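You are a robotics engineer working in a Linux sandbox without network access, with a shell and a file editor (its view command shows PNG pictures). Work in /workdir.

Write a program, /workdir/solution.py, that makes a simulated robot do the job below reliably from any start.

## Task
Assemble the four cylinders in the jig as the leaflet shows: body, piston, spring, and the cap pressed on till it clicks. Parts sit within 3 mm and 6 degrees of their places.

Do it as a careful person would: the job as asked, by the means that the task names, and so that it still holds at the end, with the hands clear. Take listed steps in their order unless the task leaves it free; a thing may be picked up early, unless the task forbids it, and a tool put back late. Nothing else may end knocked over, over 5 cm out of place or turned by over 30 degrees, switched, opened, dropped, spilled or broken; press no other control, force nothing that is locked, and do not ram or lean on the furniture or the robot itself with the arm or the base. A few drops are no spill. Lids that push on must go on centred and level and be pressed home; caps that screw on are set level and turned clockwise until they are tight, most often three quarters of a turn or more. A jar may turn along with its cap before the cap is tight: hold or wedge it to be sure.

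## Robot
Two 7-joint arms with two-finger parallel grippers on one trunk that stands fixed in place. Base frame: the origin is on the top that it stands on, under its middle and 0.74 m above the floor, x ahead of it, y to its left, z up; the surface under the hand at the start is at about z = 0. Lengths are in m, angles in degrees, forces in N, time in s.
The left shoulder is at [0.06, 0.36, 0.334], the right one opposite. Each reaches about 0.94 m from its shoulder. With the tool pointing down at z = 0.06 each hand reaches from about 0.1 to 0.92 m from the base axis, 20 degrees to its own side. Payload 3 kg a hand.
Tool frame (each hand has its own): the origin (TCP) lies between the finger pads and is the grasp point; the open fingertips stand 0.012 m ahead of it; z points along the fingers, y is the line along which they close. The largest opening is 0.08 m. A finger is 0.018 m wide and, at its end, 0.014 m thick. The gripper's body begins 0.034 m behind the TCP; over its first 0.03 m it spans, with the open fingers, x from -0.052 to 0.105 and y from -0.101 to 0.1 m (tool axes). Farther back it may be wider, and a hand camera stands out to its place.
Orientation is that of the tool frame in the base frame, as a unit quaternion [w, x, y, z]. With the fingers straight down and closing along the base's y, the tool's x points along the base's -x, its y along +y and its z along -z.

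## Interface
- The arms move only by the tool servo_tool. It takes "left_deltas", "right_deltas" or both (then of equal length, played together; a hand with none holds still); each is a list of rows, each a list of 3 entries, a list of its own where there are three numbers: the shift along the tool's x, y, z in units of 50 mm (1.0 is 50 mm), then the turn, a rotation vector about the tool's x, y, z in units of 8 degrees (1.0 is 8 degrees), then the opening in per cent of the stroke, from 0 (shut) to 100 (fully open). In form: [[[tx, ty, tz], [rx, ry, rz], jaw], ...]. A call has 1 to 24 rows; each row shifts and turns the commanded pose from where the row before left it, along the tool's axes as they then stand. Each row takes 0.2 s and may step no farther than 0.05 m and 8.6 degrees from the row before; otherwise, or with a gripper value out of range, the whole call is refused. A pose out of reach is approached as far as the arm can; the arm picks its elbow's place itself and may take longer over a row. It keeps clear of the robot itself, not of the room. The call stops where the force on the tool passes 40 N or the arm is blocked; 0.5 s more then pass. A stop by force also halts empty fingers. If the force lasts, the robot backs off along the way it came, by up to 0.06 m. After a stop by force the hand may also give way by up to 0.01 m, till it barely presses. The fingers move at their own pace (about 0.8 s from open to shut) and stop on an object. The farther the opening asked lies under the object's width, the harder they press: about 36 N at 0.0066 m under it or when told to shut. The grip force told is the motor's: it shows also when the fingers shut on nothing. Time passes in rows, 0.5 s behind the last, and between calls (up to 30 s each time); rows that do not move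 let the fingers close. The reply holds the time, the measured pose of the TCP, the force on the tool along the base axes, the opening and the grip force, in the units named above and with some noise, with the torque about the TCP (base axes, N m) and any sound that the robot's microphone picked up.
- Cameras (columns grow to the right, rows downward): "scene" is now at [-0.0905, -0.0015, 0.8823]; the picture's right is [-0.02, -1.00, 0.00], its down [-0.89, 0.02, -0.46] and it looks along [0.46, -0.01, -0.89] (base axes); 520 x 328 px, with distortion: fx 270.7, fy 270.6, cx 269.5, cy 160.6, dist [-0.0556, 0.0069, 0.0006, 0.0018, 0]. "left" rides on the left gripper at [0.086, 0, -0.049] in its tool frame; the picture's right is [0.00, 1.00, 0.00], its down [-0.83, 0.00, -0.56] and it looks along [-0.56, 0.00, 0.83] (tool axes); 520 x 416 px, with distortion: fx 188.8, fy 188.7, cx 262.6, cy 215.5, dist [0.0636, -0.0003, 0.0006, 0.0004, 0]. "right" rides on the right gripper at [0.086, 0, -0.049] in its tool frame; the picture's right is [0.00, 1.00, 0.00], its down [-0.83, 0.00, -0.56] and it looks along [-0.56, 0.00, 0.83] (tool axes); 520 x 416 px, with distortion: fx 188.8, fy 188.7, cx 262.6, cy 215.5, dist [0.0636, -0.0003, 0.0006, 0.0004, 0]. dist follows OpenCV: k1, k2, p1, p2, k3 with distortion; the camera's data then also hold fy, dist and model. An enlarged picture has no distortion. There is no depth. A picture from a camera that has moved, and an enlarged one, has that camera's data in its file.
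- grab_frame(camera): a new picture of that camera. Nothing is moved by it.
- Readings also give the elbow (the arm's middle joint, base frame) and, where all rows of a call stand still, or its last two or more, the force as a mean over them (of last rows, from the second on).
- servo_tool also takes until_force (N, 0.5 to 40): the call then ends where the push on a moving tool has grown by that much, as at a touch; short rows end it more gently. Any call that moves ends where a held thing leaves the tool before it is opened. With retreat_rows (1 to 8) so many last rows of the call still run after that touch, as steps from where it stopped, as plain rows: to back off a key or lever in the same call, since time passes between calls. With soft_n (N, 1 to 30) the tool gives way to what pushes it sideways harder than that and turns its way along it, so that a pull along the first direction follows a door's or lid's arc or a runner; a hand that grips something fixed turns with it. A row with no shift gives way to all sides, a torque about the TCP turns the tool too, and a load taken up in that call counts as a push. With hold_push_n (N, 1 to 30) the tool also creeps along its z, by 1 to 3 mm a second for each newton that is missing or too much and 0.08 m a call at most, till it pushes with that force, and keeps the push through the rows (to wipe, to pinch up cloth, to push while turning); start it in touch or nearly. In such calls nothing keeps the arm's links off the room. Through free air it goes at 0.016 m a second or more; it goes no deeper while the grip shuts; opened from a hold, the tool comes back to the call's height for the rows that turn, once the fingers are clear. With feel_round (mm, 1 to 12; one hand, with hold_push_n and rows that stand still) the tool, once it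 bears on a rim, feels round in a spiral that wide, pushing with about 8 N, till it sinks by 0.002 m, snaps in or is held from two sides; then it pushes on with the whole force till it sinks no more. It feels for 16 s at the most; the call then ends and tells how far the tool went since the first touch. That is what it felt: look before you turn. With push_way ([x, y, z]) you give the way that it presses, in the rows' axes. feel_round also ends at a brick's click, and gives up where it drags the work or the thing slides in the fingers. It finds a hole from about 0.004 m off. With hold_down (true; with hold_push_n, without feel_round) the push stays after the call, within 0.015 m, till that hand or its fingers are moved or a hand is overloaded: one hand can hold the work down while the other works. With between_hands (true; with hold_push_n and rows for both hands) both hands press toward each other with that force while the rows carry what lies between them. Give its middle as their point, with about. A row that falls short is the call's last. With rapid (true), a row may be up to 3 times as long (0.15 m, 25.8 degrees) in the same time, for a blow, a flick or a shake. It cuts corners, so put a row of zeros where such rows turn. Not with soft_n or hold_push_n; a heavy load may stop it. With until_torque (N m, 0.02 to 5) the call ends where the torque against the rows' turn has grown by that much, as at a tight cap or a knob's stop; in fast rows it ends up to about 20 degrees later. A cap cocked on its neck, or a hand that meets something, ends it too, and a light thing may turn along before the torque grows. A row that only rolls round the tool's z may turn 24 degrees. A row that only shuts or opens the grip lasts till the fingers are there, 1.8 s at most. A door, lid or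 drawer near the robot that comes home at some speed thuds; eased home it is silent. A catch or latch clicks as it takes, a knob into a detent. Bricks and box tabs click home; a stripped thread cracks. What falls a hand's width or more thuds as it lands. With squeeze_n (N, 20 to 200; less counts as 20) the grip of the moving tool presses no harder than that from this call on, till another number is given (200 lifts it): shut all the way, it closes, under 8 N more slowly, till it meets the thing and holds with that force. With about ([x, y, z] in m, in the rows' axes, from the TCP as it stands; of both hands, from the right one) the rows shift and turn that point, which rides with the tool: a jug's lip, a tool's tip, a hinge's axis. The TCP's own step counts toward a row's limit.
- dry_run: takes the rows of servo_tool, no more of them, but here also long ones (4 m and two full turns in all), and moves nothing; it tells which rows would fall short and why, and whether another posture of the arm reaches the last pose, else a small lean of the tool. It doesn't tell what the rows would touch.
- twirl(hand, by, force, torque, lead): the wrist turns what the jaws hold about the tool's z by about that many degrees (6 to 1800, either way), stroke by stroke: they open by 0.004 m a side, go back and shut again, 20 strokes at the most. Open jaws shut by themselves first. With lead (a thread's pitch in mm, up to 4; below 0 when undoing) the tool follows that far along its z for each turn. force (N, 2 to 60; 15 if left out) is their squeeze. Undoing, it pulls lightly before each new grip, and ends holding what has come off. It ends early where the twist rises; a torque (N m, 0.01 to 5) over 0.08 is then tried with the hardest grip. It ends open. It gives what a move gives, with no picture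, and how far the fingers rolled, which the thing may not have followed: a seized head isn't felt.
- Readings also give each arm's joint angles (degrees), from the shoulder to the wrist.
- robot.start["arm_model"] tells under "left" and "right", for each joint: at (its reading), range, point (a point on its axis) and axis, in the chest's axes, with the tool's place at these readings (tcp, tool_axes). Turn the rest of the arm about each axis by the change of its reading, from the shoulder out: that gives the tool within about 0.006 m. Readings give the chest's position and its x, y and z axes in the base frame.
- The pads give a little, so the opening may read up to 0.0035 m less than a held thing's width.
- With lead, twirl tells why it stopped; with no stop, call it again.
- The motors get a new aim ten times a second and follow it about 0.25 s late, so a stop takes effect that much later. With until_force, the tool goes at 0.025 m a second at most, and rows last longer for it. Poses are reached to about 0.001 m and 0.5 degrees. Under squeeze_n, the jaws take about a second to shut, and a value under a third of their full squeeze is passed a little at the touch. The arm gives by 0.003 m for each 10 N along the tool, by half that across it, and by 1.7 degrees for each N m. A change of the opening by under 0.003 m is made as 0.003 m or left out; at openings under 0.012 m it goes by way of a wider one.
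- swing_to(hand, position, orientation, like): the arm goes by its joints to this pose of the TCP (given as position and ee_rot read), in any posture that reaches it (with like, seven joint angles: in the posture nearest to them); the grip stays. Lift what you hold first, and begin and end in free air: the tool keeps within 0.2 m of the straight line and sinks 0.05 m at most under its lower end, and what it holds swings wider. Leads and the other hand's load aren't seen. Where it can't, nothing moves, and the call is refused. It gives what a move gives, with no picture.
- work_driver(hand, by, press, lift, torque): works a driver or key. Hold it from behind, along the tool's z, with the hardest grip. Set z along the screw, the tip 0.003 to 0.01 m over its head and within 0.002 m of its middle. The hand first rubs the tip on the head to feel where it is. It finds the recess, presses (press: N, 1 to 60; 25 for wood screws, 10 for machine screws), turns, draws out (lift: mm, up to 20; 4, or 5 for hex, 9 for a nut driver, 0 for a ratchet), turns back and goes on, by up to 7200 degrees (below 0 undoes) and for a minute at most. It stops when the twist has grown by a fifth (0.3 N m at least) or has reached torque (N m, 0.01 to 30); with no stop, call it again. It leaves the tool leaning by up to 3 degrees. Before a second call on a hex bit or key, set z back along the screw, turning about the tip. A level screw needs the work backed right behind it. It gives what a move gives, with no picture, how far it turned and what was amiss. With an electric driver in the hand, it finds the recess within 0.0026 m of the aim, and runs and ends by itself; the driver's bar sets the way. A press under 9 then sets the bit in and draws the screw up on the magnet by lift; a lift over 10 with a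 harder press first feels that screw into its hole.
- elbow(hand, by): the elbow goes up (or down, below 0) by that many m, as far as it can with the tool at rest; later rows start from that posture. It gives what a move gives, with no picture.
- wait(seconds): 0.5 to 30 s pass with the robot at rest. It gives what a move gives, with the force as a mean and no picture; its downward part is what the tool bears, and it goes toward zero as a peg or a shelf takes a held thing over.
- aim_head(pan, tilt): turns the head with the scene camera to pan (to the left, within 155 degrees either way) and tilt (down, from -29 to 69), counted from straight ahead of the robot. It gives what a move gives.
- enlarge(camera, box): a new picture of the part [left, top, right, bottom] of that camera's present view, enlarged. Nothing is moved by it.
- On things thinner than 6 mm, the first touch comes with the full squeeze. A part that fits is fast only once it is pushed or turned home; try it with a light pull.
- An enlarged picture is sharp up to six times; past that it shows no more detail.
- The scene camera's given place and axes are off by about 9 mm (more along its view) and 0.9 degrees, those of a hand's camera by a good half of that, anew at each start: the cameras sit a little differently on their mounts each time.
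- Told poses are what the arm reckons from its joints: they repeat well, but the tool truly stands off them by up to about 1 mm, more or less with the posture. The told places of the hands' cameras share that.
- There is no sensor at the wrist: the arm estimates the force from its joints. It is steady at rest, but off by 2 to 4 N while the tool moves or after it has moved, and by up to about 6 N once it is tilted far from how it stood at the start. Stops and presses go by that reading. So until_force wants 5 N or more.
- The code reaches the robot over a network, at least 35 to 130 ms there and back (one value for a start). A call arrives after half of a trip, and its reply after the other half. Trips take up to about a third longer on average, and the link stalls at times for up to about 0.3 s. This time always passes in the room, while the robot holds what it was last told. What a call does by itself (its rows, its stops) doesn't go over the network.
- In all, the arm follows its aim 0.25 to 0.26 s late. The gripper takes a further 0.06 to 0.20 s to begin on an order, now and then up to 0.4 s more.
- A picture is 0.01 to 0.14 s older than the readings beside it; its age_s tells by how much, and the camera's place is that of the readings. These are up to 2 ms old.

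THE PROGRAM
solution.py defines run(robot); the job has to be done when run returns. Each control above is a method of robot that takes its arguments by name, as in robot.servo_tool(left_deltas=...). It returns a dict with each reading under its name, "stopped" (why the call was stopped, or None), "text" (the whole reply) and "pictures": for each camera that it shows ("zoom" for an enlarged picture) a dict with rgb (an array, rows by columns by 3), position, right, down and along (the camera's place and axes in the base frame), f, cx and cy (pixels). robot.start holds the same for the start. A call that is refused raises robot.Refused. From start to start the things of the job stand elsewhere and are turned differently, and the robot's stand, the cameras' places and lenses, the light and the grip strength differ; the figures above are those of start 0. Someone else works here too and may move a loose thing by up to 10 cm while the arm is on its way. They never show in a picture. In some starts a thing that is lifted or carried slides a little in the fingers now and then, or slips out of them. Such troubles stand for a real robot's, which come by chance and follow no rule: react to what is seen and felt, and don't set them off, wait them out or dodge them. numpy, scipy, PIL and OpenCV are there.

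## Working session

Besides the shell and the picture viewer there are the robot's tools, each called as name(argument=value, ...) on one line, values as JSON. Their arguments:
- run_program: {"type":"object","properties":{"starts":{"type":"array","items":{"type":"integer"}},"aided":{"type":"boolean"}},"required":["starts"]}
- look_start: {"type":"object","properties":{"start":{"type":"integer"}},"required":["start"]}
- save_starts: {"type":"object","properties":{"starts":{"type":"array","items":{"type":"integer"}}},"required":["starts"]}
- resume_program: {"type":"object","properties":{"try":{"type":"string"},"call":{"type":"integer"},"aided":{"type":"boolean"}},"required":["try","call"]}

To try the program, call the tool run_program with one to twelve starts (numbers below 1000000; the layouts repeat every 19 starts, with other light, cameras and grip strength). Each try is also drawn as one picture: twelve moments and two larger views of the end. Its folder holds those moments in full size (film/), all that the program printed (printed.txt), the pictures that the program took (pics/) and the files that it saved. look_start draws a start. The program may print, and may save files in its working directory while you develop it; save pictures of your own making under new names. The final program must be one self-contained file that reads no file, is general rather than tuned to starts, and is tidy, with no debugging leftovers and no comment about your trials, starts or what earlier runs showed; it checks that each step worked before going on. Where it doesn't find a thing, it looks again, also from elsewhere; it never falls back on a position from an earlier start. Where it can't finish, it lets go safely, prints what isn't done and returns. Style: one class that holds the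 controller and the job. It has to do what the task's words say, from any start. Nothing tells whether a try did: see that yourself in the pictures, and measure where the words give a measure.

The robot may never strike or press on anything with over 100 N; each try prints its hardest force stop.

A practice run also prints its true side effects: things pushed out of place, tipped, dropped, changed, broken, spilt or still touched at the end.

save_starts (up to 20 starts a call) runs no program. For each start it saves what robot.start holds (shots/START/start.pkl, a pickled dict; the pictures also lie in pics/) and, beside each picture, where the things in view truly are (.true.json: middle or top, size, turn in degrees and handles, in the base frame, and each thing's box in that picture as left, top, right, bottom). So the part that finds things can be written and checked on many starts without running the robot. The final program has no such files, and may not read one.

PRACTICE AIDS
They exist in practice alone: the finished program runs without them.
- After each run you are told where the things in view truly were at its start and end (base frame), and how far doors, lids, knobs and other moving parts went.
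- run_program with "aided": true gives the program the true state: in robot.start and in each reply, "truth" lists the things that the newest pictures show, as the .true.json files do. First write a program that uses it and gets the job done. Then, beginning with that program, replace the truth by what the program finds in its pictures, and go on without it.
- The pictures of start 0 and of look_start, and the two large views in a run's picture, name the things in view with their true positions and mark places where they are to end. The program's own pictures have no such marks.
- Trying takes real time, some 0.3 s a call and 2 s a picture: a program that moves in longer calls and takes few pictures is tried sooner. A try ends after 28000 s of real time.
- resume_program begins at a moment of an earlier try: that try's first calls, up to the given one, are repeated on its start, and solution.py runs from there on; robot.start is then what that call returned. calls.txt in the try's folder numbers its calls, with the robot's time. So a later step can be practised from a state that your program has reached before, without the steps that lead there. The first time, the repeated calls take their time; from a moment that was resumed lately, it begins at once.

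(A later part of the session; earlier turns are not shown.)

```bash
cd /workdir && cat src/17_grasp.py src/20_motion.py src/30_travel.py
```

```text
def tip_depth(tilt):
    """How far the fingers' lowest corners lie under the TCP."""
    return 0.012 * np.cos(np.radians(tilt)) + 0.009 * abs(np.sin(np.radians(tilt)))


def lowest_tcp(tilt):
    """How near to the bench the TCP may come at a tilt, for the fingertips, the side block and the camera."""
    sine, cosine = np.sin(np.radians(tilt)), np.cos(np.radians(tilt))
    return max(tip_depth(tilt) + TIP_ROOM, max(0.052 * sine, -0.105 * sine) - 0.034 * cosine + 0.006)


def setting_height(held, tilt):
    """The TCP's height at which a held part touches the bench."""
    return -lowest(carried(held, np.zeros(3), tool_axes(0, tilt)))


def righting_tilt(held):
    """The tool's tilt that holds a part most nearly upright while the hand can still bring it down to the bench."""
    upright = np.degrees(np.arctan2(held.axis[0], -held.axis[2]))
    tilt = np.clip(upright, *TILT_RANGE)
    for farther in np.linspace(tilt, upright, 1 + int(abs(upright - tilt) / 3))[1:]:
        if setting_height(held, farther) < lowest_tcp(farther):
            break
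        tilt = farther
    return float(tilt)


def lean_of(axis):
    return np.degrees(np.arccos(np.clip(axis[2], -1, 1)))


def lean_left(held):
    """The angle by which a held part still leans at that tilt."""
    return lean_of(tool_axes(0, righting_tilt(held)) @ held.axis)


def can_fit(held):
    """Whether a part can go to its seat as it is held."""
    return lean_left(held) < MOST_LEAN and held.grip == PARTS[held.name][3]


def is_reversed(held):
    """Whether a body or a cap is held with its top away from the hand."""
    return held.width > 0.03 and held.axis[2] > 0.7


def handles(thing):
    """A part with its usual grip, and a toppled piston also with grips halfway down its rod and on its head."""
    if "piston" not in thing.name or stands(thing):
        return [thing]
    head_width = 2 * shape_of(thing.section)[0][:, 0].max()
    return [thing, altered(thing, grip=0.017), altered(thing, grip=0.0023, width=head_width)]


def grip_point(thing):
    return thing.place + thing.axis * thing.grip


def handle_at(thing, place):
    return min(handles(thing), key=lambda handle: np.linalg.norm(grip_point(handle) - place))


def as_held(thing, place, axes):
    """A part in the frame of a tool that shuts on it here; a spring is counted whichever end up suits best."""
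    held = in_tool(thing, place, axes)
    reversal = altered(held, place=held.place + held.axis * held.height, axis=-held.axis)
    return min(held, reversal, key=lean_left) if thing.name == "spring" else held


def sweep_of(thing, place, axes):
    """How far a finger pushes a part along when the tool shuts on it at this pose."""
    return abs((grip_point(thing) - place) @ axes[:, 1])


def opening_for(thing, place, axes):
    return round(thing.width + JAW_ROOM + 2 * sweep_of(thing, place, axes), 3)


def righting_cost(held):
    """How much is left to do, and how far the part has to fall, before it stands upright."""
    tilt = righting_tilt(held)
    fall = max(lowest_tcp(tilt) - setting_height(held, tilt), 0)
    return 9 if is_reversed(held) else np.interp(lean_left(held), (22, 54, 100, 180), (0, 8, 9, 20)) + 600 * fall


def grasps(thing):
    """Tool poses that take a part: (cost, place, axes, part as held).

    One that can't right it may still move it into the open. Out of a corner, one finger sweeps a spring to the middle.
    """
    grip, is_spring = grip_point(thing), thing.name == "spring"
    tips, fingers = max(grip[2] - 0.006, max(lowest(thing), 0) + TIP_ROOM), finger_skin(thing.width + 0.002)
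    nudges = [(0, 0, 0), (0, 0, 0.004), (-0.003, 0, 0), (0.003, 0, 0)]
    nudges += [] if stands(thing) else [(-0.007, 0, 0), (0.007, 0, 0)]
    sweeps = [(0.007, aside, 0) for aside in (-0.026, -0.014, 0, 0.014, 0.026) if is_spring]
    for turn, tilt, (shift, aside, lift) in [*itertools.product(range(0, 360, 15), (0, -10, -20, 15, 30, 42), nudges),
                                             *itertools.product(range(0, 360, 5), [42], sweeps)]:
        yaw = azimuth(thing.axis) + turn
        place, axes = np.append(grip[:2], tips + tip_depth(tilt) + lift) + heading(yaw) * shift, tool_axes(yaw, tilt)
        askew, off_middle = abs(axes[:, 1] @ thing.axis), abs((grip - place) @ axes[:, 0])
        if off_middle < 0.0088 and (is_spring or askew < 0.3 and not is_inside(thing, place + fingers @ axes.T).any()):
            held = as_held(thing, place, axes)
            cost = abs(tilt) / 30 + righting_cost(held) + (3 if is_spring else 10) * askew * (askew < 0.99)
            cost += 250 * abs(shift) + (250 if stands(thing) else 600) * lift + 30 * np.sqrt(abs(aside))
            yield cost, place + axes[:, 1] * aside, axes, held


class Assembler:
    """Holds the controller for both arms and the job."""

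    def __init__(self, robot):
        self.robot = robot
        self.state = robot.start
        self.jaw = {hand: 100.0 for hand in HANDS}
        self.mount = {camera: np.zeros(6) for camera in HANDS + ("scene",)}
        self.jig = {}
        self.held = dict.fromkeys(HANDS)
        self.bumps, self.chance = {hand: [] for hand in HANDS}, np.random.default_rng(0)
        self.hand_skin = np.vstack([box_skin(low, high, 0.008) for low, high in HAND_BOXES])
        self.link_skin = 0.07 * unit(box_skin(-np.ones(3), np.ones(3), 0.4))
        self.bench = self.heights = np.full(MAP_SHAPE, 0.18, np.float32)
        self.tiles, self.stock, self.parts, self.doubted, self.failed_grasps = [], [], [], [], []
        self.last_seen, self.search_stands = None, list(SEARCH_STANDS)
        self.seats, self.wanted, self.stacks = [], [], []
        self.clicked, self.pressed = set(), set()
        self.seat_cost = functools.cache(self.seat_cost)
        self.lens = {camera: make_view(robot.start["pictures"][camera]) for camera in self.mount}
        self.arm = {}
        for hand in HANDS:
            model, chest = robot.start["arm_model"][hand], np.array(robot.start["chest position"])
            self.arm[hand] = SimpleNamespace(
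                at=np.radians(model["at"]), range=np.radians(model["range"]), axes=unit(np.array(model["axis"])),
                points=np.array(model["point"]) + chest, tcp=np.array(model["tcp"]) + chest,
                tool=Rotation.from_matrix(np.array(model["tool_axes"]).T).as_matrix())

    # ---------------------------------------------------------------- kinematics

    def pose(self, hand):
        w, x, y, z = self.state[f"{hand}_ee_rot"]
        return np.array(self.state[f"{hand}_position"], float), Rotation.from_quat([x, y, z, w]).as_matrix()

    def joints(self, hand):
        return np.radians(self.state[f"{hand}_joint angles"])

    def shoulder(self, hand):
        return self.arm[hand].points[0]

    def outward(self, hand, point):
        """The level vector from a hand's shoulder to a point."""
        return (np.asarray(point) - self.shoulder(hand)) * [1, 1, 0]

    def chain(self, hand, joints):
        """The tool's place and axes, and each joint's point and axis, at these joint angles."""
        arm = self.arm[hand]
        turn, shift, points, axes = np.eye(3), np.zeros(3), [], []
        for point, axis, angle in zip(arm.points, arm.axes, joints - arm.at):
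            points.append(turn @ point + shift)
            axes.append(turn @ axis)
            step = turned(axes[-1] * angle)
            turn, shift = step @ turn, step @ (shift - points[-1]) + points[-1]
        return turn @ arm.tcp + shift, turn @ arm.tool, np.array(points), np.array(axes)

    def overrun(self, hand, joints, room):
        low, high = self.arm[hand].range.T
        return joints - np.clip(joints, low + room, high - room)

    def solve(self, hand, place, axes, joints):
        """The joint angles nearest to the given ones for a tool pose, or None."""
        for _ in range(20):
            tcp, tool, points, spins = self.chain(hand, joints)
            error = np.r_[place - tcp, 0.3 * tool @ turn_between(tool, axes)]
            if np.linalg.norm(error) < 5e-4:
                return joints
            slope = np.vstack([np.cross(spins, tcp - points).T, 0.3 * spins.T])
            joints = joints + np.linalg.solve(slope.T @ slope + 2e-5 * np.eye(7), slope.T @ error)
        return None

    def strain(self, hand, joints):
        """How awkward postures are: near joint ends, with the elbow swung out or the wrist flipped."""
        over = self.overrun(hand, joints, JOINT_ROOM) / JOINT_ROOM
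        strain = 4 * np.sum(over ** 2, -1) + 1.5 * joints[..., 2] ** 2 + 0.2 * joints[..., 4] ** 2
        return np.where(self.overrun(hand, joints, JOINT_LEAST_ROOM).any(-1), np.inf, strain)

    def postures(self, hand, place, axes):
        """The easiest posture of each kind for a tool pose, as (strain, joints), from a scan of the last joint."""
        tcp, _, points, spins = self.chain(hand, np.zeros(7))
        upper, fore, wrist_to_tcp = points[3] - points[0], points[4] - points[3], tcp - points[4]
        signs = np.round(spins.sum(1))
        q7 = np.tile(np.arange(*self.arm[hand].range[6], 0.03), 2) * signs[6]
        sixth = Rotation.from_matrix(axes) * Rotation.from_euler("z", -q7[:, None])
        back = sixth.inv().apply(points[0] - place + sixth.apply(wrist_to_tcp))
        bend = (np.sum(back ** 2, 1) - upper @ upper - fore @ fore) / (2 * np.linalg.norm(upper) * np.linalg.norm(fore))
        q4 = np.arctan2(upper[0], upper[2]) - np.arctan2(fore[0], fore[2]) + np.arccos(np.clip(bend, -1, 1))
        fourth_back = -Rotation.from_euler("y", -q4[:, None]).apply(upper) - fore
        sine = -back[:, 1] / fourth_back[:, 0]
        q5 = np.arcsin(np.clip(sine, -1, 1))
        q5 = np.where(np.arange(len(q5)) < len(q5) // 2, q5, wrapped(np.pi - q5))
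        q6 = wrapped(np.arctan2(fourth_back[:, 0] * np.cos(q5), fourth_back[:, 2]) - np.arctan2(back[:, 0], back[:, 2]))
        third = (sixth * Rotation.from_euler("YZY", -np.c_[q6, q5, q4])).as_matrix()
        q3 = np.arctan(-third[:, 2, 1] / (third[:, 2, 0] + 1e-12))
        second = third @ Rotation.from_euler("z", -q3[:, None]).as_matrix()
        q1, q2 = np.arctan2(-second[:, 0, 1], second[:, 1, 1]), np.arctan2(-second[:, 2, 0], second[:, 2, 2])
        joints = np.c_[q1, q2, q3, q4, q5, q6, q7] * signs
        strain = np.where((abs(bend) < 0.97) & (abs(sine) < 1), self.strain(hand, joints), np.inf)
        kinds = np.digitize(joints[:, 4], np.radians([-70, 70]))
        best = [np.argmin(np.where(kinds == kind, strain, np.inf)) for kind in np.unique(kinds[np.isfinite(strain)])]
        return [(float(strain[k]), joints[k]) for k in sorted(best, key=lambda k: strain[k])]

    def follow(self, hand, joints, poses, room=0.7 * JOINT_LEAST_ROOM):
        """The postures along straight tool moves through these poses, or None where a joint runs out."""
        start, path = self.chain(hand, joints)[:2], [joints]
        allowed = abs(self.overrun(hand, joints, room))
        for end in poses:
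            for place, axes in between(start, end, 0.04, 15):
                joints = self.solve(hand, place, axes, joints)
                if joints is None or (abs(self.overrun(hand, joints, room)) > allowed).any():
                    return None
                path.append(joints)
            start = end
        return path

    def easiest(self, options, like=None):
        """Poses, given as (cost, hand, place, axes), each with a posture, in the order of cost and strain together."""
        order = itertools.count()
        queue = sorted((cost, next(order), hand, place, axes, None) for cost, hand, place, axes in options)
        while queue:
            cost, _, hand, place, axes, joints = heapq.heappop(queue)
            if joints is not None:
                yield hand, place, axes, joints
                continue
            for strain, joints in self.postures(hand, place, axes):
                change = abs(joints - (self.joints(hand) if like is None else like))
                total = cost + strain + 0.1 * change.max() + 0.3 * change[4]
                heapq.heappush(queue, (total, next(order), hand, place, axes, joints))

    # ---------------------------------------------------------------- motion

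    def trail(self, hand, poses, step):
        """The tool's pose and all the steps from there through these poses."""
        trail = [self.pose(hand)]
        for end in poses:
            trail += between(trail[-1], end, step, 8)
        return trail

    def rows(self, hand, poses, step):
        """The rows for servo_tool that lead through these poses."""
        rows = []
        for (last, last_axes), (place, axes) in itertools.pairwise(self.trail(hand, poses, step)):
            shift, turn = (place - last) @ last_axes, np.degrees(turn_between(last_axes, axes))
            rows.append([(shift / 0.05).tolist(), (turn / 8).tolist(), self.jaw[hand]])
        return rows

    def take_reply(self, hand, reply):
        """Keeps a move's readings, any click and where a held part has got to; tells whether it ran to its end."""
        was_holding, self.state = self.holds(hand), reply
        if re.search("heard.*(snap|click)", reply["text"]):
            self.clicked |= {k for k, seat in enumerate(self.seats) if len(self.stacks[k]) >= 3
                             and np.linalg.norm((seat.place - self.pose(hand)[0])[:2]) < 0.02}
        if was_holding:
            self.last_seen = self.pose(hand)[0]
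        return not reply["stopped"] and not re.search("out of reach|leant", reply["text"])

    def servo(self, hand, rows, **options):
        """Plays rows; tells whether they all ran."""
        return all(self.take_reply(hand, self.robot.servo_tool(**{f"{hand}_deltas": rows[first:first + 24]}, **options))
                   for first in range(0, len(rows), 24))

    def glide(self, hand, place, axes=None, step=0.03, **options):
        axes = self.pose(hand)[1] if axes is None else axes
        return self.servo(hand, self.rows(hand, [(np.asarray(place, float), axes)], step), **options)

    def swing(self, hand, place, axes, joints, splits=2):
        """Goes to a posture by the joints, in two halves if the whole is refused; tells whether it got there."""
        x, y, z, w = Rotation.from_matrix(axes).as_quat()
        try:
            reply = self.robot.swing_to(hand=hand, position=[float(v) for v in place], orientation=[w, x, y, z],
                                        like=np.degrees(joints).tolist())
            return self.take_reply(hand, reply)
        except self.robot.Refused:
            self.state, halfway = dict(self.state, stopped=None), (self.joints(hand) + joints) / 2
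        halves = [(*self.chain(hand, halfway)[:2], halfway), (place, axes, joints)]
        return splits > 0 and all(self.swing(hand, *half, splits - 1) for half in halves)

    def stay(self, hand, **options):
        return self.servo(hand, [[[0, 0, 0], [0, 0, 0], self.jaw[hand]]] * 3, **options)

    def set_jaw(self, hand, opening, **options):
        self.jaw[hand] = float(np.clip(opening / STROKE, 0, 1) * 100)
        self.stay(hand, **options)

    # ---------------------------------------------------------------- travel

    def tool_room(self, place, axes, skin):
        """How far points of the tool stay over the things on the bench and off the arms' feet."""
        points = place + skin @ axes.T
        room = np.min(points[:, 2] - self.heights[map_cells(points)])
        low = points[points[:, 2] < 0.45, :2]
        for hand in HANDS:
            room = min(room, 2 * (np.linalg.norm(low - self.shoulder(hand)[:2], axis=1).min(initial=1) - FOOT_RADIUS))
        return room

    def arm_room(self, hand, joints):
        """How far the elbow, forearm and wrist stay off the bench, the walls and the other arm's foot."""
        points, spins = self.chain(hand, joints)[2:]
        elbow, wrist = points[3], points[4]
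        middles = np.array([elbow - 0.05 * spins[3], elbow + 0.05 * spins[3], (elbow + wrist) / 2,
                            wrist - 0.08 * spins[5], wrist, wrist + 0.08 * spins[5], points[6]])
        skin = (middles[:, None] + self.link_skin).reshape(-1, 3)
        foot = self.shoulder(other_hand(hand))[:2]
        return min(np.min(skin[:, 2] - self.heights[map_cells(skin)]),
                   np.linalg.norm(skin[:, :2] - foot, axis=1).min() - FOOT_RADIUS)

    def rooms(self, hand, path):
        """The room of the tool with its load, and of the arm, at each posture; none where the arm has met something."""
        load = [skin_of(self.held[hand])[::7]] if self.held[hand] else []
        skin = np.vstack([self.hand_skin, finger_skin(self.state[f"{hand}_opening"])] + load)
        for joints in path:
            bumped = any(abs(joints - bump).max() < 0.15 for bump in self.bumps[hand])
            yield self.tool_room(*self.chain(hand, joints)[:2], skin), self.arm_room(hand, joints) - bumped

    def is_clear(self, hand, path, margin):
        return all(tool > margin and arm > 0 for tool, arm in self.rooms(hand, path))

    def gate(self, hand, place, height, radius):
        """A place raised to a height; with a radius, also drawn in to easy reach and kept so far off the arms' feet."""
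        outward = self.outward(hand, place)
        place = place - unit(outward) * max(np.linalg.norm(outward) - EASY_REACH, 0) * (radius > 0)
        outward = min((self.outward(arm, place) for arm in HANDS), key=np.linalg.norm)
        return place + UP * max(height - place[2], 0) + unit(outward) * max(radius - np.linalg.norm(outward), 0)

    def lane(self, hand, joints, height, radius, strict=True):
        """Poses that lead from a posture up and out to its gate, and the posture there; None if there is no way."""
        place, axes = self.chain(hand, joints)[:2]
        radii = np.unique(np.maximum(radius, (0, 0.28, 0.32, 0.37, 0.42)))
        for radius, knee in itertools.product(radii, (0.045, 0.02, 0.0)):
            poses = [(self.gate(hand, place, min(height, place[2] + knee), 0), axes),
                     (self.gate(hand, place, height, radius), axes)]
            path = self.follow(hand, joints, poses, 0.7 * JOINT_LEAST_ROOM * strict)
            if path and (not strict or self.is_clear(hand, path[1:], 0.0) and self.strain(hand, path[-1]) < 4):
                return poses, path[-1]
        return None

    def route(self, hand, now, joints):
        """A clear way between two postures: poses to leave by, the posture to swing to (or None), poses to end by."""
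        goal, drift = self.chain(hand, joints)[:2], 0.2 if joints is PARKED else 0.6

        def suits(poses, margin):
            path = self.follow(hand, now, poses)
            fits = path and self.strain(hand, path[-1]) < self.strain(hand, joints) + 0.5
            return fits and abs(path[-1] - joints).max() < drift and self.is_clear(hand, path[1:-1], margin)

        if abs(now - joints).max() < 1.3 and suits([goal], 0.008):
            return [goal], None, []
        for height, radius in ((0.11, 0), (0.15, 0), (0.15, 0.26), (0.22, 0.26), (0.3, 0.32), (0.36, 0.37)):
            out = self.lane(hand, now, height, radius) or self.lane(hand, now, height, radius, strict=False)
            back = self.lane(hand, joints, height, radius)
            if out is None or back is None:
                continue
            sweep = np.linspace(out[1], back[1], 2 + int(abs(back[1] - out[1]).max() / 0.12))
            if not self.is_clear(hand, sweep[1:-1], 0.015):
                continue
            across, ending = [self.chain(hand, step)[:2] for step in sweep[1:-1]], back[0][::-1] + [goal]
            if abs(back[1] - out[1]).max() < 1.8 and suits(out[0] + across + ending, 0.0):
                return out[0] + across + ending, None, []
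            if height > 0.12:
                return out[0], back[1], ending
        return None

    def take_route(self, hand, place, axes, joints):
        """Follows a clear way to a pose, if there is one; tells whether the arm got there in about that posture."""
        route = self.route(hand, self.joints(hand), joints)
        if route is not None:
            leaving, posture, ending = route
            (ending or leaving)[-1] = (place, axes)
            if self.run_through(hand, leaving) and ending and self.swing_through(hand, *ending[0], posture):
                self.run_through(hand, ending)
        return np.linalg.norm(self.pose(hand)[0] - place) < 0.004 and abs(self.joints(hand) - joints).max() < 0.8

    def travel(self, hand, place, axes, joints):
        """Takes the tool to a pose in that posture, over what stands between; at need by way of the parked posture."""
        bumps = len(self.bumps[hand])
        for direct in (True, True, False):
            if not direct and (self.is_parked(hand) or not self.route(hand, PARKED, joints) or not self.withdraw(hand)):
                break
            if self.take_route(hand, place, axes, joints):
                return True
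            if len(self.bumps[hand]) > bumps:
                break
        return False

    def has_bumped(self, hand):
        """Whether the last move met something; that posture is shunned from then on."""
        bumped = re.search("blocked|passed its limit", str(self.state["stopped"]))
        if bumped:
            self.bumps[hand].append(self.joints(hand))
        return bool(bumped)

    def run_through(self, hand, poses):
        """Follows poses; an arm that meets something goes a little way back as it came."""
        trail = self.trail(hand, poses, 0.04)
        if self.servo(hand, self.rows(hand, poses, 0.04)):
            return True
        if self.has_bumped(hand):
            place, axes = self.pose(hand)
            nearest = np.argmin([np.linalg.norm(np.r_[place - step_place, 0.3 * turn_between(axes, step_axes)])
                                 for step_place, step_axes in trail])
            self.servo(hand, self.rows(hand, trail[max(nearest - 3, 0):max(nearest, 1)][::-1], 0.03))
        return False

    def swing_through(self, hand, place, axes, joints):
        """Swings to a posture; an arm that meets something swings back."""
        start = (*self.pose(hand), self.joints(hand))
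        if self.swing(hand, place, axes, joints):
            return True
        if self.has_bumped(hand):
            self.swing(hand, *start)
        return False

    def ease_off(self, hand):
        """Gets a little out of a tight spot: straight up while low, else by the small swing that leaves most room."""
        (place, axes), now = self.pose(hand), self.joints(hand)
        if place[2] < 0.25 and self.run_through(hand, [(place + UP * 0.05, axes)]):
            return
        ways = unit(self.chance.normal(size=(150, 7)) + 2 * unit(PARKED - now))
        ends = [joints for joints in now + 0.45 * ways if not self.overrun(hand, joints, 0.02).any()]
        merits = [np.minimum(list(self.rooms(hand, np.linspace(now, joints, 4)[1:])), 0.03).sum()
                  + 0.1 * min(self.chain(hand, joints)[0][2], 0.4) - 0.02 * np.linalg.norm(joints - PARKED)
                  for joints in ends]
        for k in np.argsort(merits)[-1:]:
            self.swing_through(hand, *self.chain(hand, ends[k])[:2], ends[k])

    def withdraw(self, hand):
        """Raises an arm over its own foot, out of the other's way and the head camera's; tells whether it is there."""
        for _ in range(10):
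            if self.is_parked(hand) or self.take_route(hand, *self.chain(hand, PARKED)[:2], PARKED):
                return True
            self.ease_off(hand)
        return False

    def clear_ones(self, options, margin, like=None):
        return (choice for choice in self.easiest(options, like) if self.is_clear(choice[0], [choice[3]], margin))

    def go_to_best(self, options, margin=0.01, like=None):
        """Goes to the easiest of some poses that is clear."""
        return any(self.travel(*choice) for choice in itertools.islice(self.clear_ones(options, margin, like), 5))

    def is_parked(self, hand):
        return abs(self.joints(hand) - PARKED).max() < 0.3

    def park(self, hand):
        if not self.withdraw(hand):
            raise RuntimeError(f"the {hand} arm could not be raised out of the way")

    def take_turn(self, hand):
        self.park(other_hand(hand))
```

```bash
cd /workdir && cat src/40_calib.py src/50_search.py
```

```text
    # ---------------------------------------------------------------- cameras

    def frame(self, camera):
        self.lens[camera] = make_view(self.robot.grab_frame(camera=camera)["pictures"][camera], self.mount[camera])
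        return self.lens[camera]

    def lens_at(self, hand, place, axes):
        """The model of a hand's camera with the tool at this pose."""
        lens = SimpleNamespace(**vars(self.lens[hand]))
        lens.told_place, lens.told_axes = place + axes @ CAMERA_ON_TOOL, axes @ CAMERA_AXES
        return remount(lens, self.mount[hand])

    def enlarge(self, hand, points):
        """An enlarged picture of these points from where the hand is."""
        box = box_around(self.lens_at(hand, *self.pose(hand)), points)
        reply = self.robot.enlarge(camera=hand, box=[int(round(v)) for v in box])
        return make_view(reply["pictures"]["zoom"], self.mount[hand])

    def look_down(self, hand, point, height, yaw, like=None, upward=UP):
        """Brings a hand's camera over a point, straight or aslant, as nearly as the arm and the things around allow."""
        outward = azimuth(self.outward(hand, point))
        slants = [np.zeros(3), 0.8 * heading(outward)]
        slants += [slant * heading(outward + way) for slant in (0.2, 0.45) for way in range(0, 360, 90)]
        turns, options = (0, -45, 45, -100, 100, 180), []
        for turn, tilt, slant, more in itertools.product(turns, (8, 22, 36), slants, (0, 0.05, 0.11)):
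            axes, eye = tool_axes(yaw + turn, tilt), point + (upward + slant) * (height + more)
            place, sight = eye - axes @ CAMERA_ON_TOOL, np.linspace(point + UP * 0.04, eye, 30)
            column, row = project(self.lens_at(hand, place, axes), point) / self.lens[hand].rgb.shape[1::-1]
            hidden = np.mean(sight[:, 2] < self.bench[map_cells(sight)] - 0.015)
            if 0.17 < row < 0.6:
                cost = abs(turn) / 60 + tilt / 60 + 5 * np.linalg.norm(slant) + 8 * more + abs(column - 0.5)
                options.append((cost + 12 * hidden, hand, place, axes))
        return self.go_to_best(options, 0.015, like)

    def find_jig(self):
        """The jig's rough pose by the head camera; the head turns if the jig isn't in view."""
        turns = np.radians(np.arange(-30, 31, 3))
        for pan in (None, 0, -25, 25):
            if pan is not None:
                self.state = self.robot.aim_head(pan=pan, tilt=60)
            score, jig = match_strip(self.frame("scene"), (0.1, -0.5), (0.6, 0.5), turns, 0.003)
            if score > 0.12:
                return jig
        raise RuntimeError("the jig was not found")

    def calibrate(self, hand, rough):
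        """Finds a hand camera's true mount, and the jig as that arm reckons, from views of the label strip."""
        side, views = 1 if hand == "right" else -1, []
        for farther in (0, 0.04, 0.08):
            for roll, tilt, distance, shift in CALIBRATION_STANDS:
                aim = on_jig(rough, [shift[0], side * shift[1], 0])
                outward = self.outward(hand, aim)
                lean = turned(np.cross(UP, unit(outward)) * np.clip((0.36 - np.linalg.norm(outward)) * 4, 0, 0.6))
                axes = lean @ tool_axes(azimuth(outward) + side * roll, tilt)
                options = [(20 * more, hand, aim - (distance + farther + more) * axes[:, 2], axes) for more in (0, 0.03)]
                if self.go_to_best(options):
                    views.append(self.frame(hand))
            fit = fit_mount(views, rough)
            if fit is not None:
                self.mount[hand], self.jig[hand] = fit
                return [remount(view, self.mount[hand]) for view in views]
        raise RuntimeError(f"the {hand} hand's camera could not be calibrated on the jig's label strip")

    # ---------------------------------------------------------------- finding the parts

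    def update_map(self, more=()):
        self.heights = with_things(self.bench, [*self.known(), *more])

    def scan(self, hand, spots, height=0.35):
        """Enlarged views of squares of the bench, each with the whole picture from the same stand."""
        self.take_turn(hand)
        self.set_jaw(hand, STROKE)
        tiles = []
        for spot in spots:
            if self.look_down(hand, spot, height, 0):
                tiles.append(self.tile(hand, spot, 0.34 * height))
                tiles[-1].whole = self.frame(hand)
        return tiles

    def tile(self, hand, spot, reach):
        """An enlarged view of a square of the bench, with the stand from which it is taken."""
        tile = self.enlarge(hand, spot + box_skin((-reach, -reach, 0), np.array([reach, reach, 0.01]), 1))
        tile.spot, tile.reach, tile.stand = spot, reach, (hand, *self.pose(hand), self.joints(hand))
        return tile

    def scan_half(self, hand, shift=(0.0, 0.0), height=0.35):
        """Scans that side of the station on which an arm stands."""
        side = 1 if hand == "left" else -1
        spots = [on_jig(self.jig[hand], [ahead + shift[0], side * (aside + shift[1]), -STRIP_HEIGHT])
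                 for k, aside in enumerate((0.06, 0.19, 0.32, 0.44)) for ahead in (-0.07, 0.08, 0.23)[::(-1) ** k]]
        return self.scan(hand, spots, height)

    def survey(self):
        """Finds the jig, calibrates both hand cameras on it, maps the bench and lists the parts."""
        for hand in HANDS:
            self.park(hand)
        rough = self.find_jig()
        self.heights = fenced(guessed_heights(rough), rough)
        self.bench = np.zeros(MAP_SHAPE, np.float32)
        tiles, hues, labels = [], [], []
        for hand in HANDS:
            self.take_turn(hand)
            labels += self.calibrate(hand, rough)
            half = self.scan_half(hand)
            hues += [bench_hue([tile.whole for tile in half], self.jig[hand])] * len(half)
            tiles += half
        jig = np.mean([self.jig[hand] for hand in HANDS], 0)
        self.bench = fenced(survey_heights([tile.whole for tile in tiles], hues), jig)
        for label in label_middles():
            colour = colour_at(labels, on_jig(jig, [label]))
            piston = "silver piston" if colour == "black" else "black piston"
            self.wanted.append([f"{colour} body", piston, "spring", "cap"])
            self.seats.append(make_thing("seat", on_jig(jig, label + [SEAT_BEHIND_STRIP, 0, 0])))
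            self.stacks.append([])
        for name in PARTS:
            self.note_parts(tiles, name)
        self.bench = with_stock(self.bench, self.parts + self.seats)
        self.tiles, self.stock = tiles, list(self.parts)

    def missing(self, name):
        """How many parts of a kind are neither in the jig nor known on the bench."""
        return sum(self.wanted, []).count(name) - sum(thing.name == name for thing in self.known())

    def known(self):
        return self.parts + sum(self.stacks, [])

    def is_new(self, thing):
        """Whether a sighting is of no known part, and not one that close looks have failed to bear out."""
        doubts = sum(other.name == thing.name and gap(thing, other) < 0.008 for other in self.doubted)
        alike = [other for other in self.known() if other.colour == thing.colour or thing.name == "spring"]
        return doubts < 3 and all(gap(thing, other) > 0.009 for other in alike)

    def is_open(self, thing):
        """Whether a part could stand here, with what is known to stand about."""
        low = ndimage.minimum(self.bench[map_cells(middle_of(thing) + 0.015 * spokes(UP, heading(0), 8))]) < 0.06
        free = all(gap(thing, other) > 0.4 * (thing.width + other.width) + 0.004 for other in self.known())
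        return low and free and thing.place[0] > 0.05 and self.is_new(thing)

    def floor_at(self, point):
        """The height of the bench, or of the tray, the jig or the fitted body, under a point."""
        for body in (stack[0] for stack in self.stacks if stack):
            if np.linalg.norm((body.place - point)[:2]) < body.width / 2:
                return body.place[2] + body.height
        if over_plate(self.jig["left"], point):
            return STRIP_HEIGHT
        return min(self.bench[map_cells(point + 0.006 * spokes(UP, heading(0), 8))].min(), TRAY_FLOOR)

    def note(self, thing):
        """Lists a part; a spring, whose height the views don't tell, is set on what is under it."""
        if thing.name == "spring":
            thing.place += UP * (self.floor_at(middle_of(thing)) - lowest(thing))
        self.parts.append(thing)
        self.update_map()

    def note_parts(self, tiles, name):
        """Lists the missing parts of a kind that these views show standing; springs may also lie."""
        for tilt in (0, 90) if name == "spring" else [0]:
            if self.missing(name) > 0:
                for _, thing in find_parts(tiles, name, tilt, self.is_open)[:self.missing(name)]:
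                    self.note(thing)

    def examine(self, hand, name, point):
        """Lists a part if close views show one near a point, however it stands or lies there."""
        yaw, around = azimuth(self.outward(hand, point)), point + 0.048 * CUBE * [1, 1, 0.4]
        if name == "spring":
            guess = make_thing(name, np.append(point[:2], self.floor_at(point)))
            thing, = self.measure(hand, [guess], 0.018, yaw, least=STRAY_SCORE) or [None]
        else:
            sides = [UP] + [UP + 0.55 * heading(yaw + way) for way in (-100, 0, 100)]
            views = [self.enlarge(hand, around) for side in sides if self.look_down(hand, point, 0.15, yaw, upward=side)]
            highest = np.clip(self.heights[map_cells(point + 0.02 * spokes(UP, heading(0), 8))].max(), 0.016, 0.06)
            thing = views and fit_fallen(views, name, point, np.arange(0.002, highest + 0.004, 0.007))
        if thing and self.is_new(thing):
            self.note(thing)

    def search_lost(self, name, point):
        """Looks for one missing part: at what has changed since the survey, nearest first, and last on the seats."""
        missing, tiles, examined = self.missing(name), list(self.tiles), []
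        stock = [thing for thing in self.stock if thing.name == name]
        while tiles and 0 < missing == self.missing(name):
            costs = [np.linalg.norm(tile.spot - point) + 0.07 * self.is_parked(tile.stand[0]) for tile in tiles]
            earlier = tiles.pop(np.argmin(costs))
            hand = earlier.stand[0]
            self.take_turn(hand)
            self.set_jaw(hand, STROKE)
            if self.travel(*earlier.stand):
                tile = self.tile(hand, earlier.spot, earlier.reach)
                for spot in fresh_spots(tile, earlier, name, self.known(), stock)[:3]:
                    looks = sum(np.linalg.norm(spot - other) < 0.02 for other in examined)
                    if self.missing(name) == missing and looks < 2:
                        examined.append(spot)
                        self.examine(hand, name, spot)
        for seat in sorted(self.seats, key=lambda seat: np.linalg.norm(seat.place - point)):
            if 0 < missing == self.missing(name):
                self.examine(hand, name, seat.place + UP * 0.02)

    def search_all(self):
        """Looks for missing parts all over the station, from other stands than before."""
        shift, height = self.search_stands.pop(0)
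        for hand in HANDS:
            if any(self.missing(name) > 0 for name in PARTS):
                tiles = self.scan_half(hand, shift, height)
                for name in PARTS:
                    self.note_parts(tiles, name)

    def measure(self, hand, things, reach, yaw, like=None, least=CLOSE_SCORE):
        """Things as they stand now, from a close view straight down; None if they aren't seen within reach."""
        first = things[0]
        if not self.look_down(hand, middle_of(first), 0.16, yaw, like):
            return None
        view = self.enlarge(hand, middle_of(first) + (0.025 + reach) * CUBE * [1, 1, 0.3])
        if first.name != "spring":
            return fit_rigid(view, things, reach)
        seen = [spring for score, spring in springs_seen(view, first, reach) if score > least and self.is_new(spring)]
        return seen[:1] or None
```

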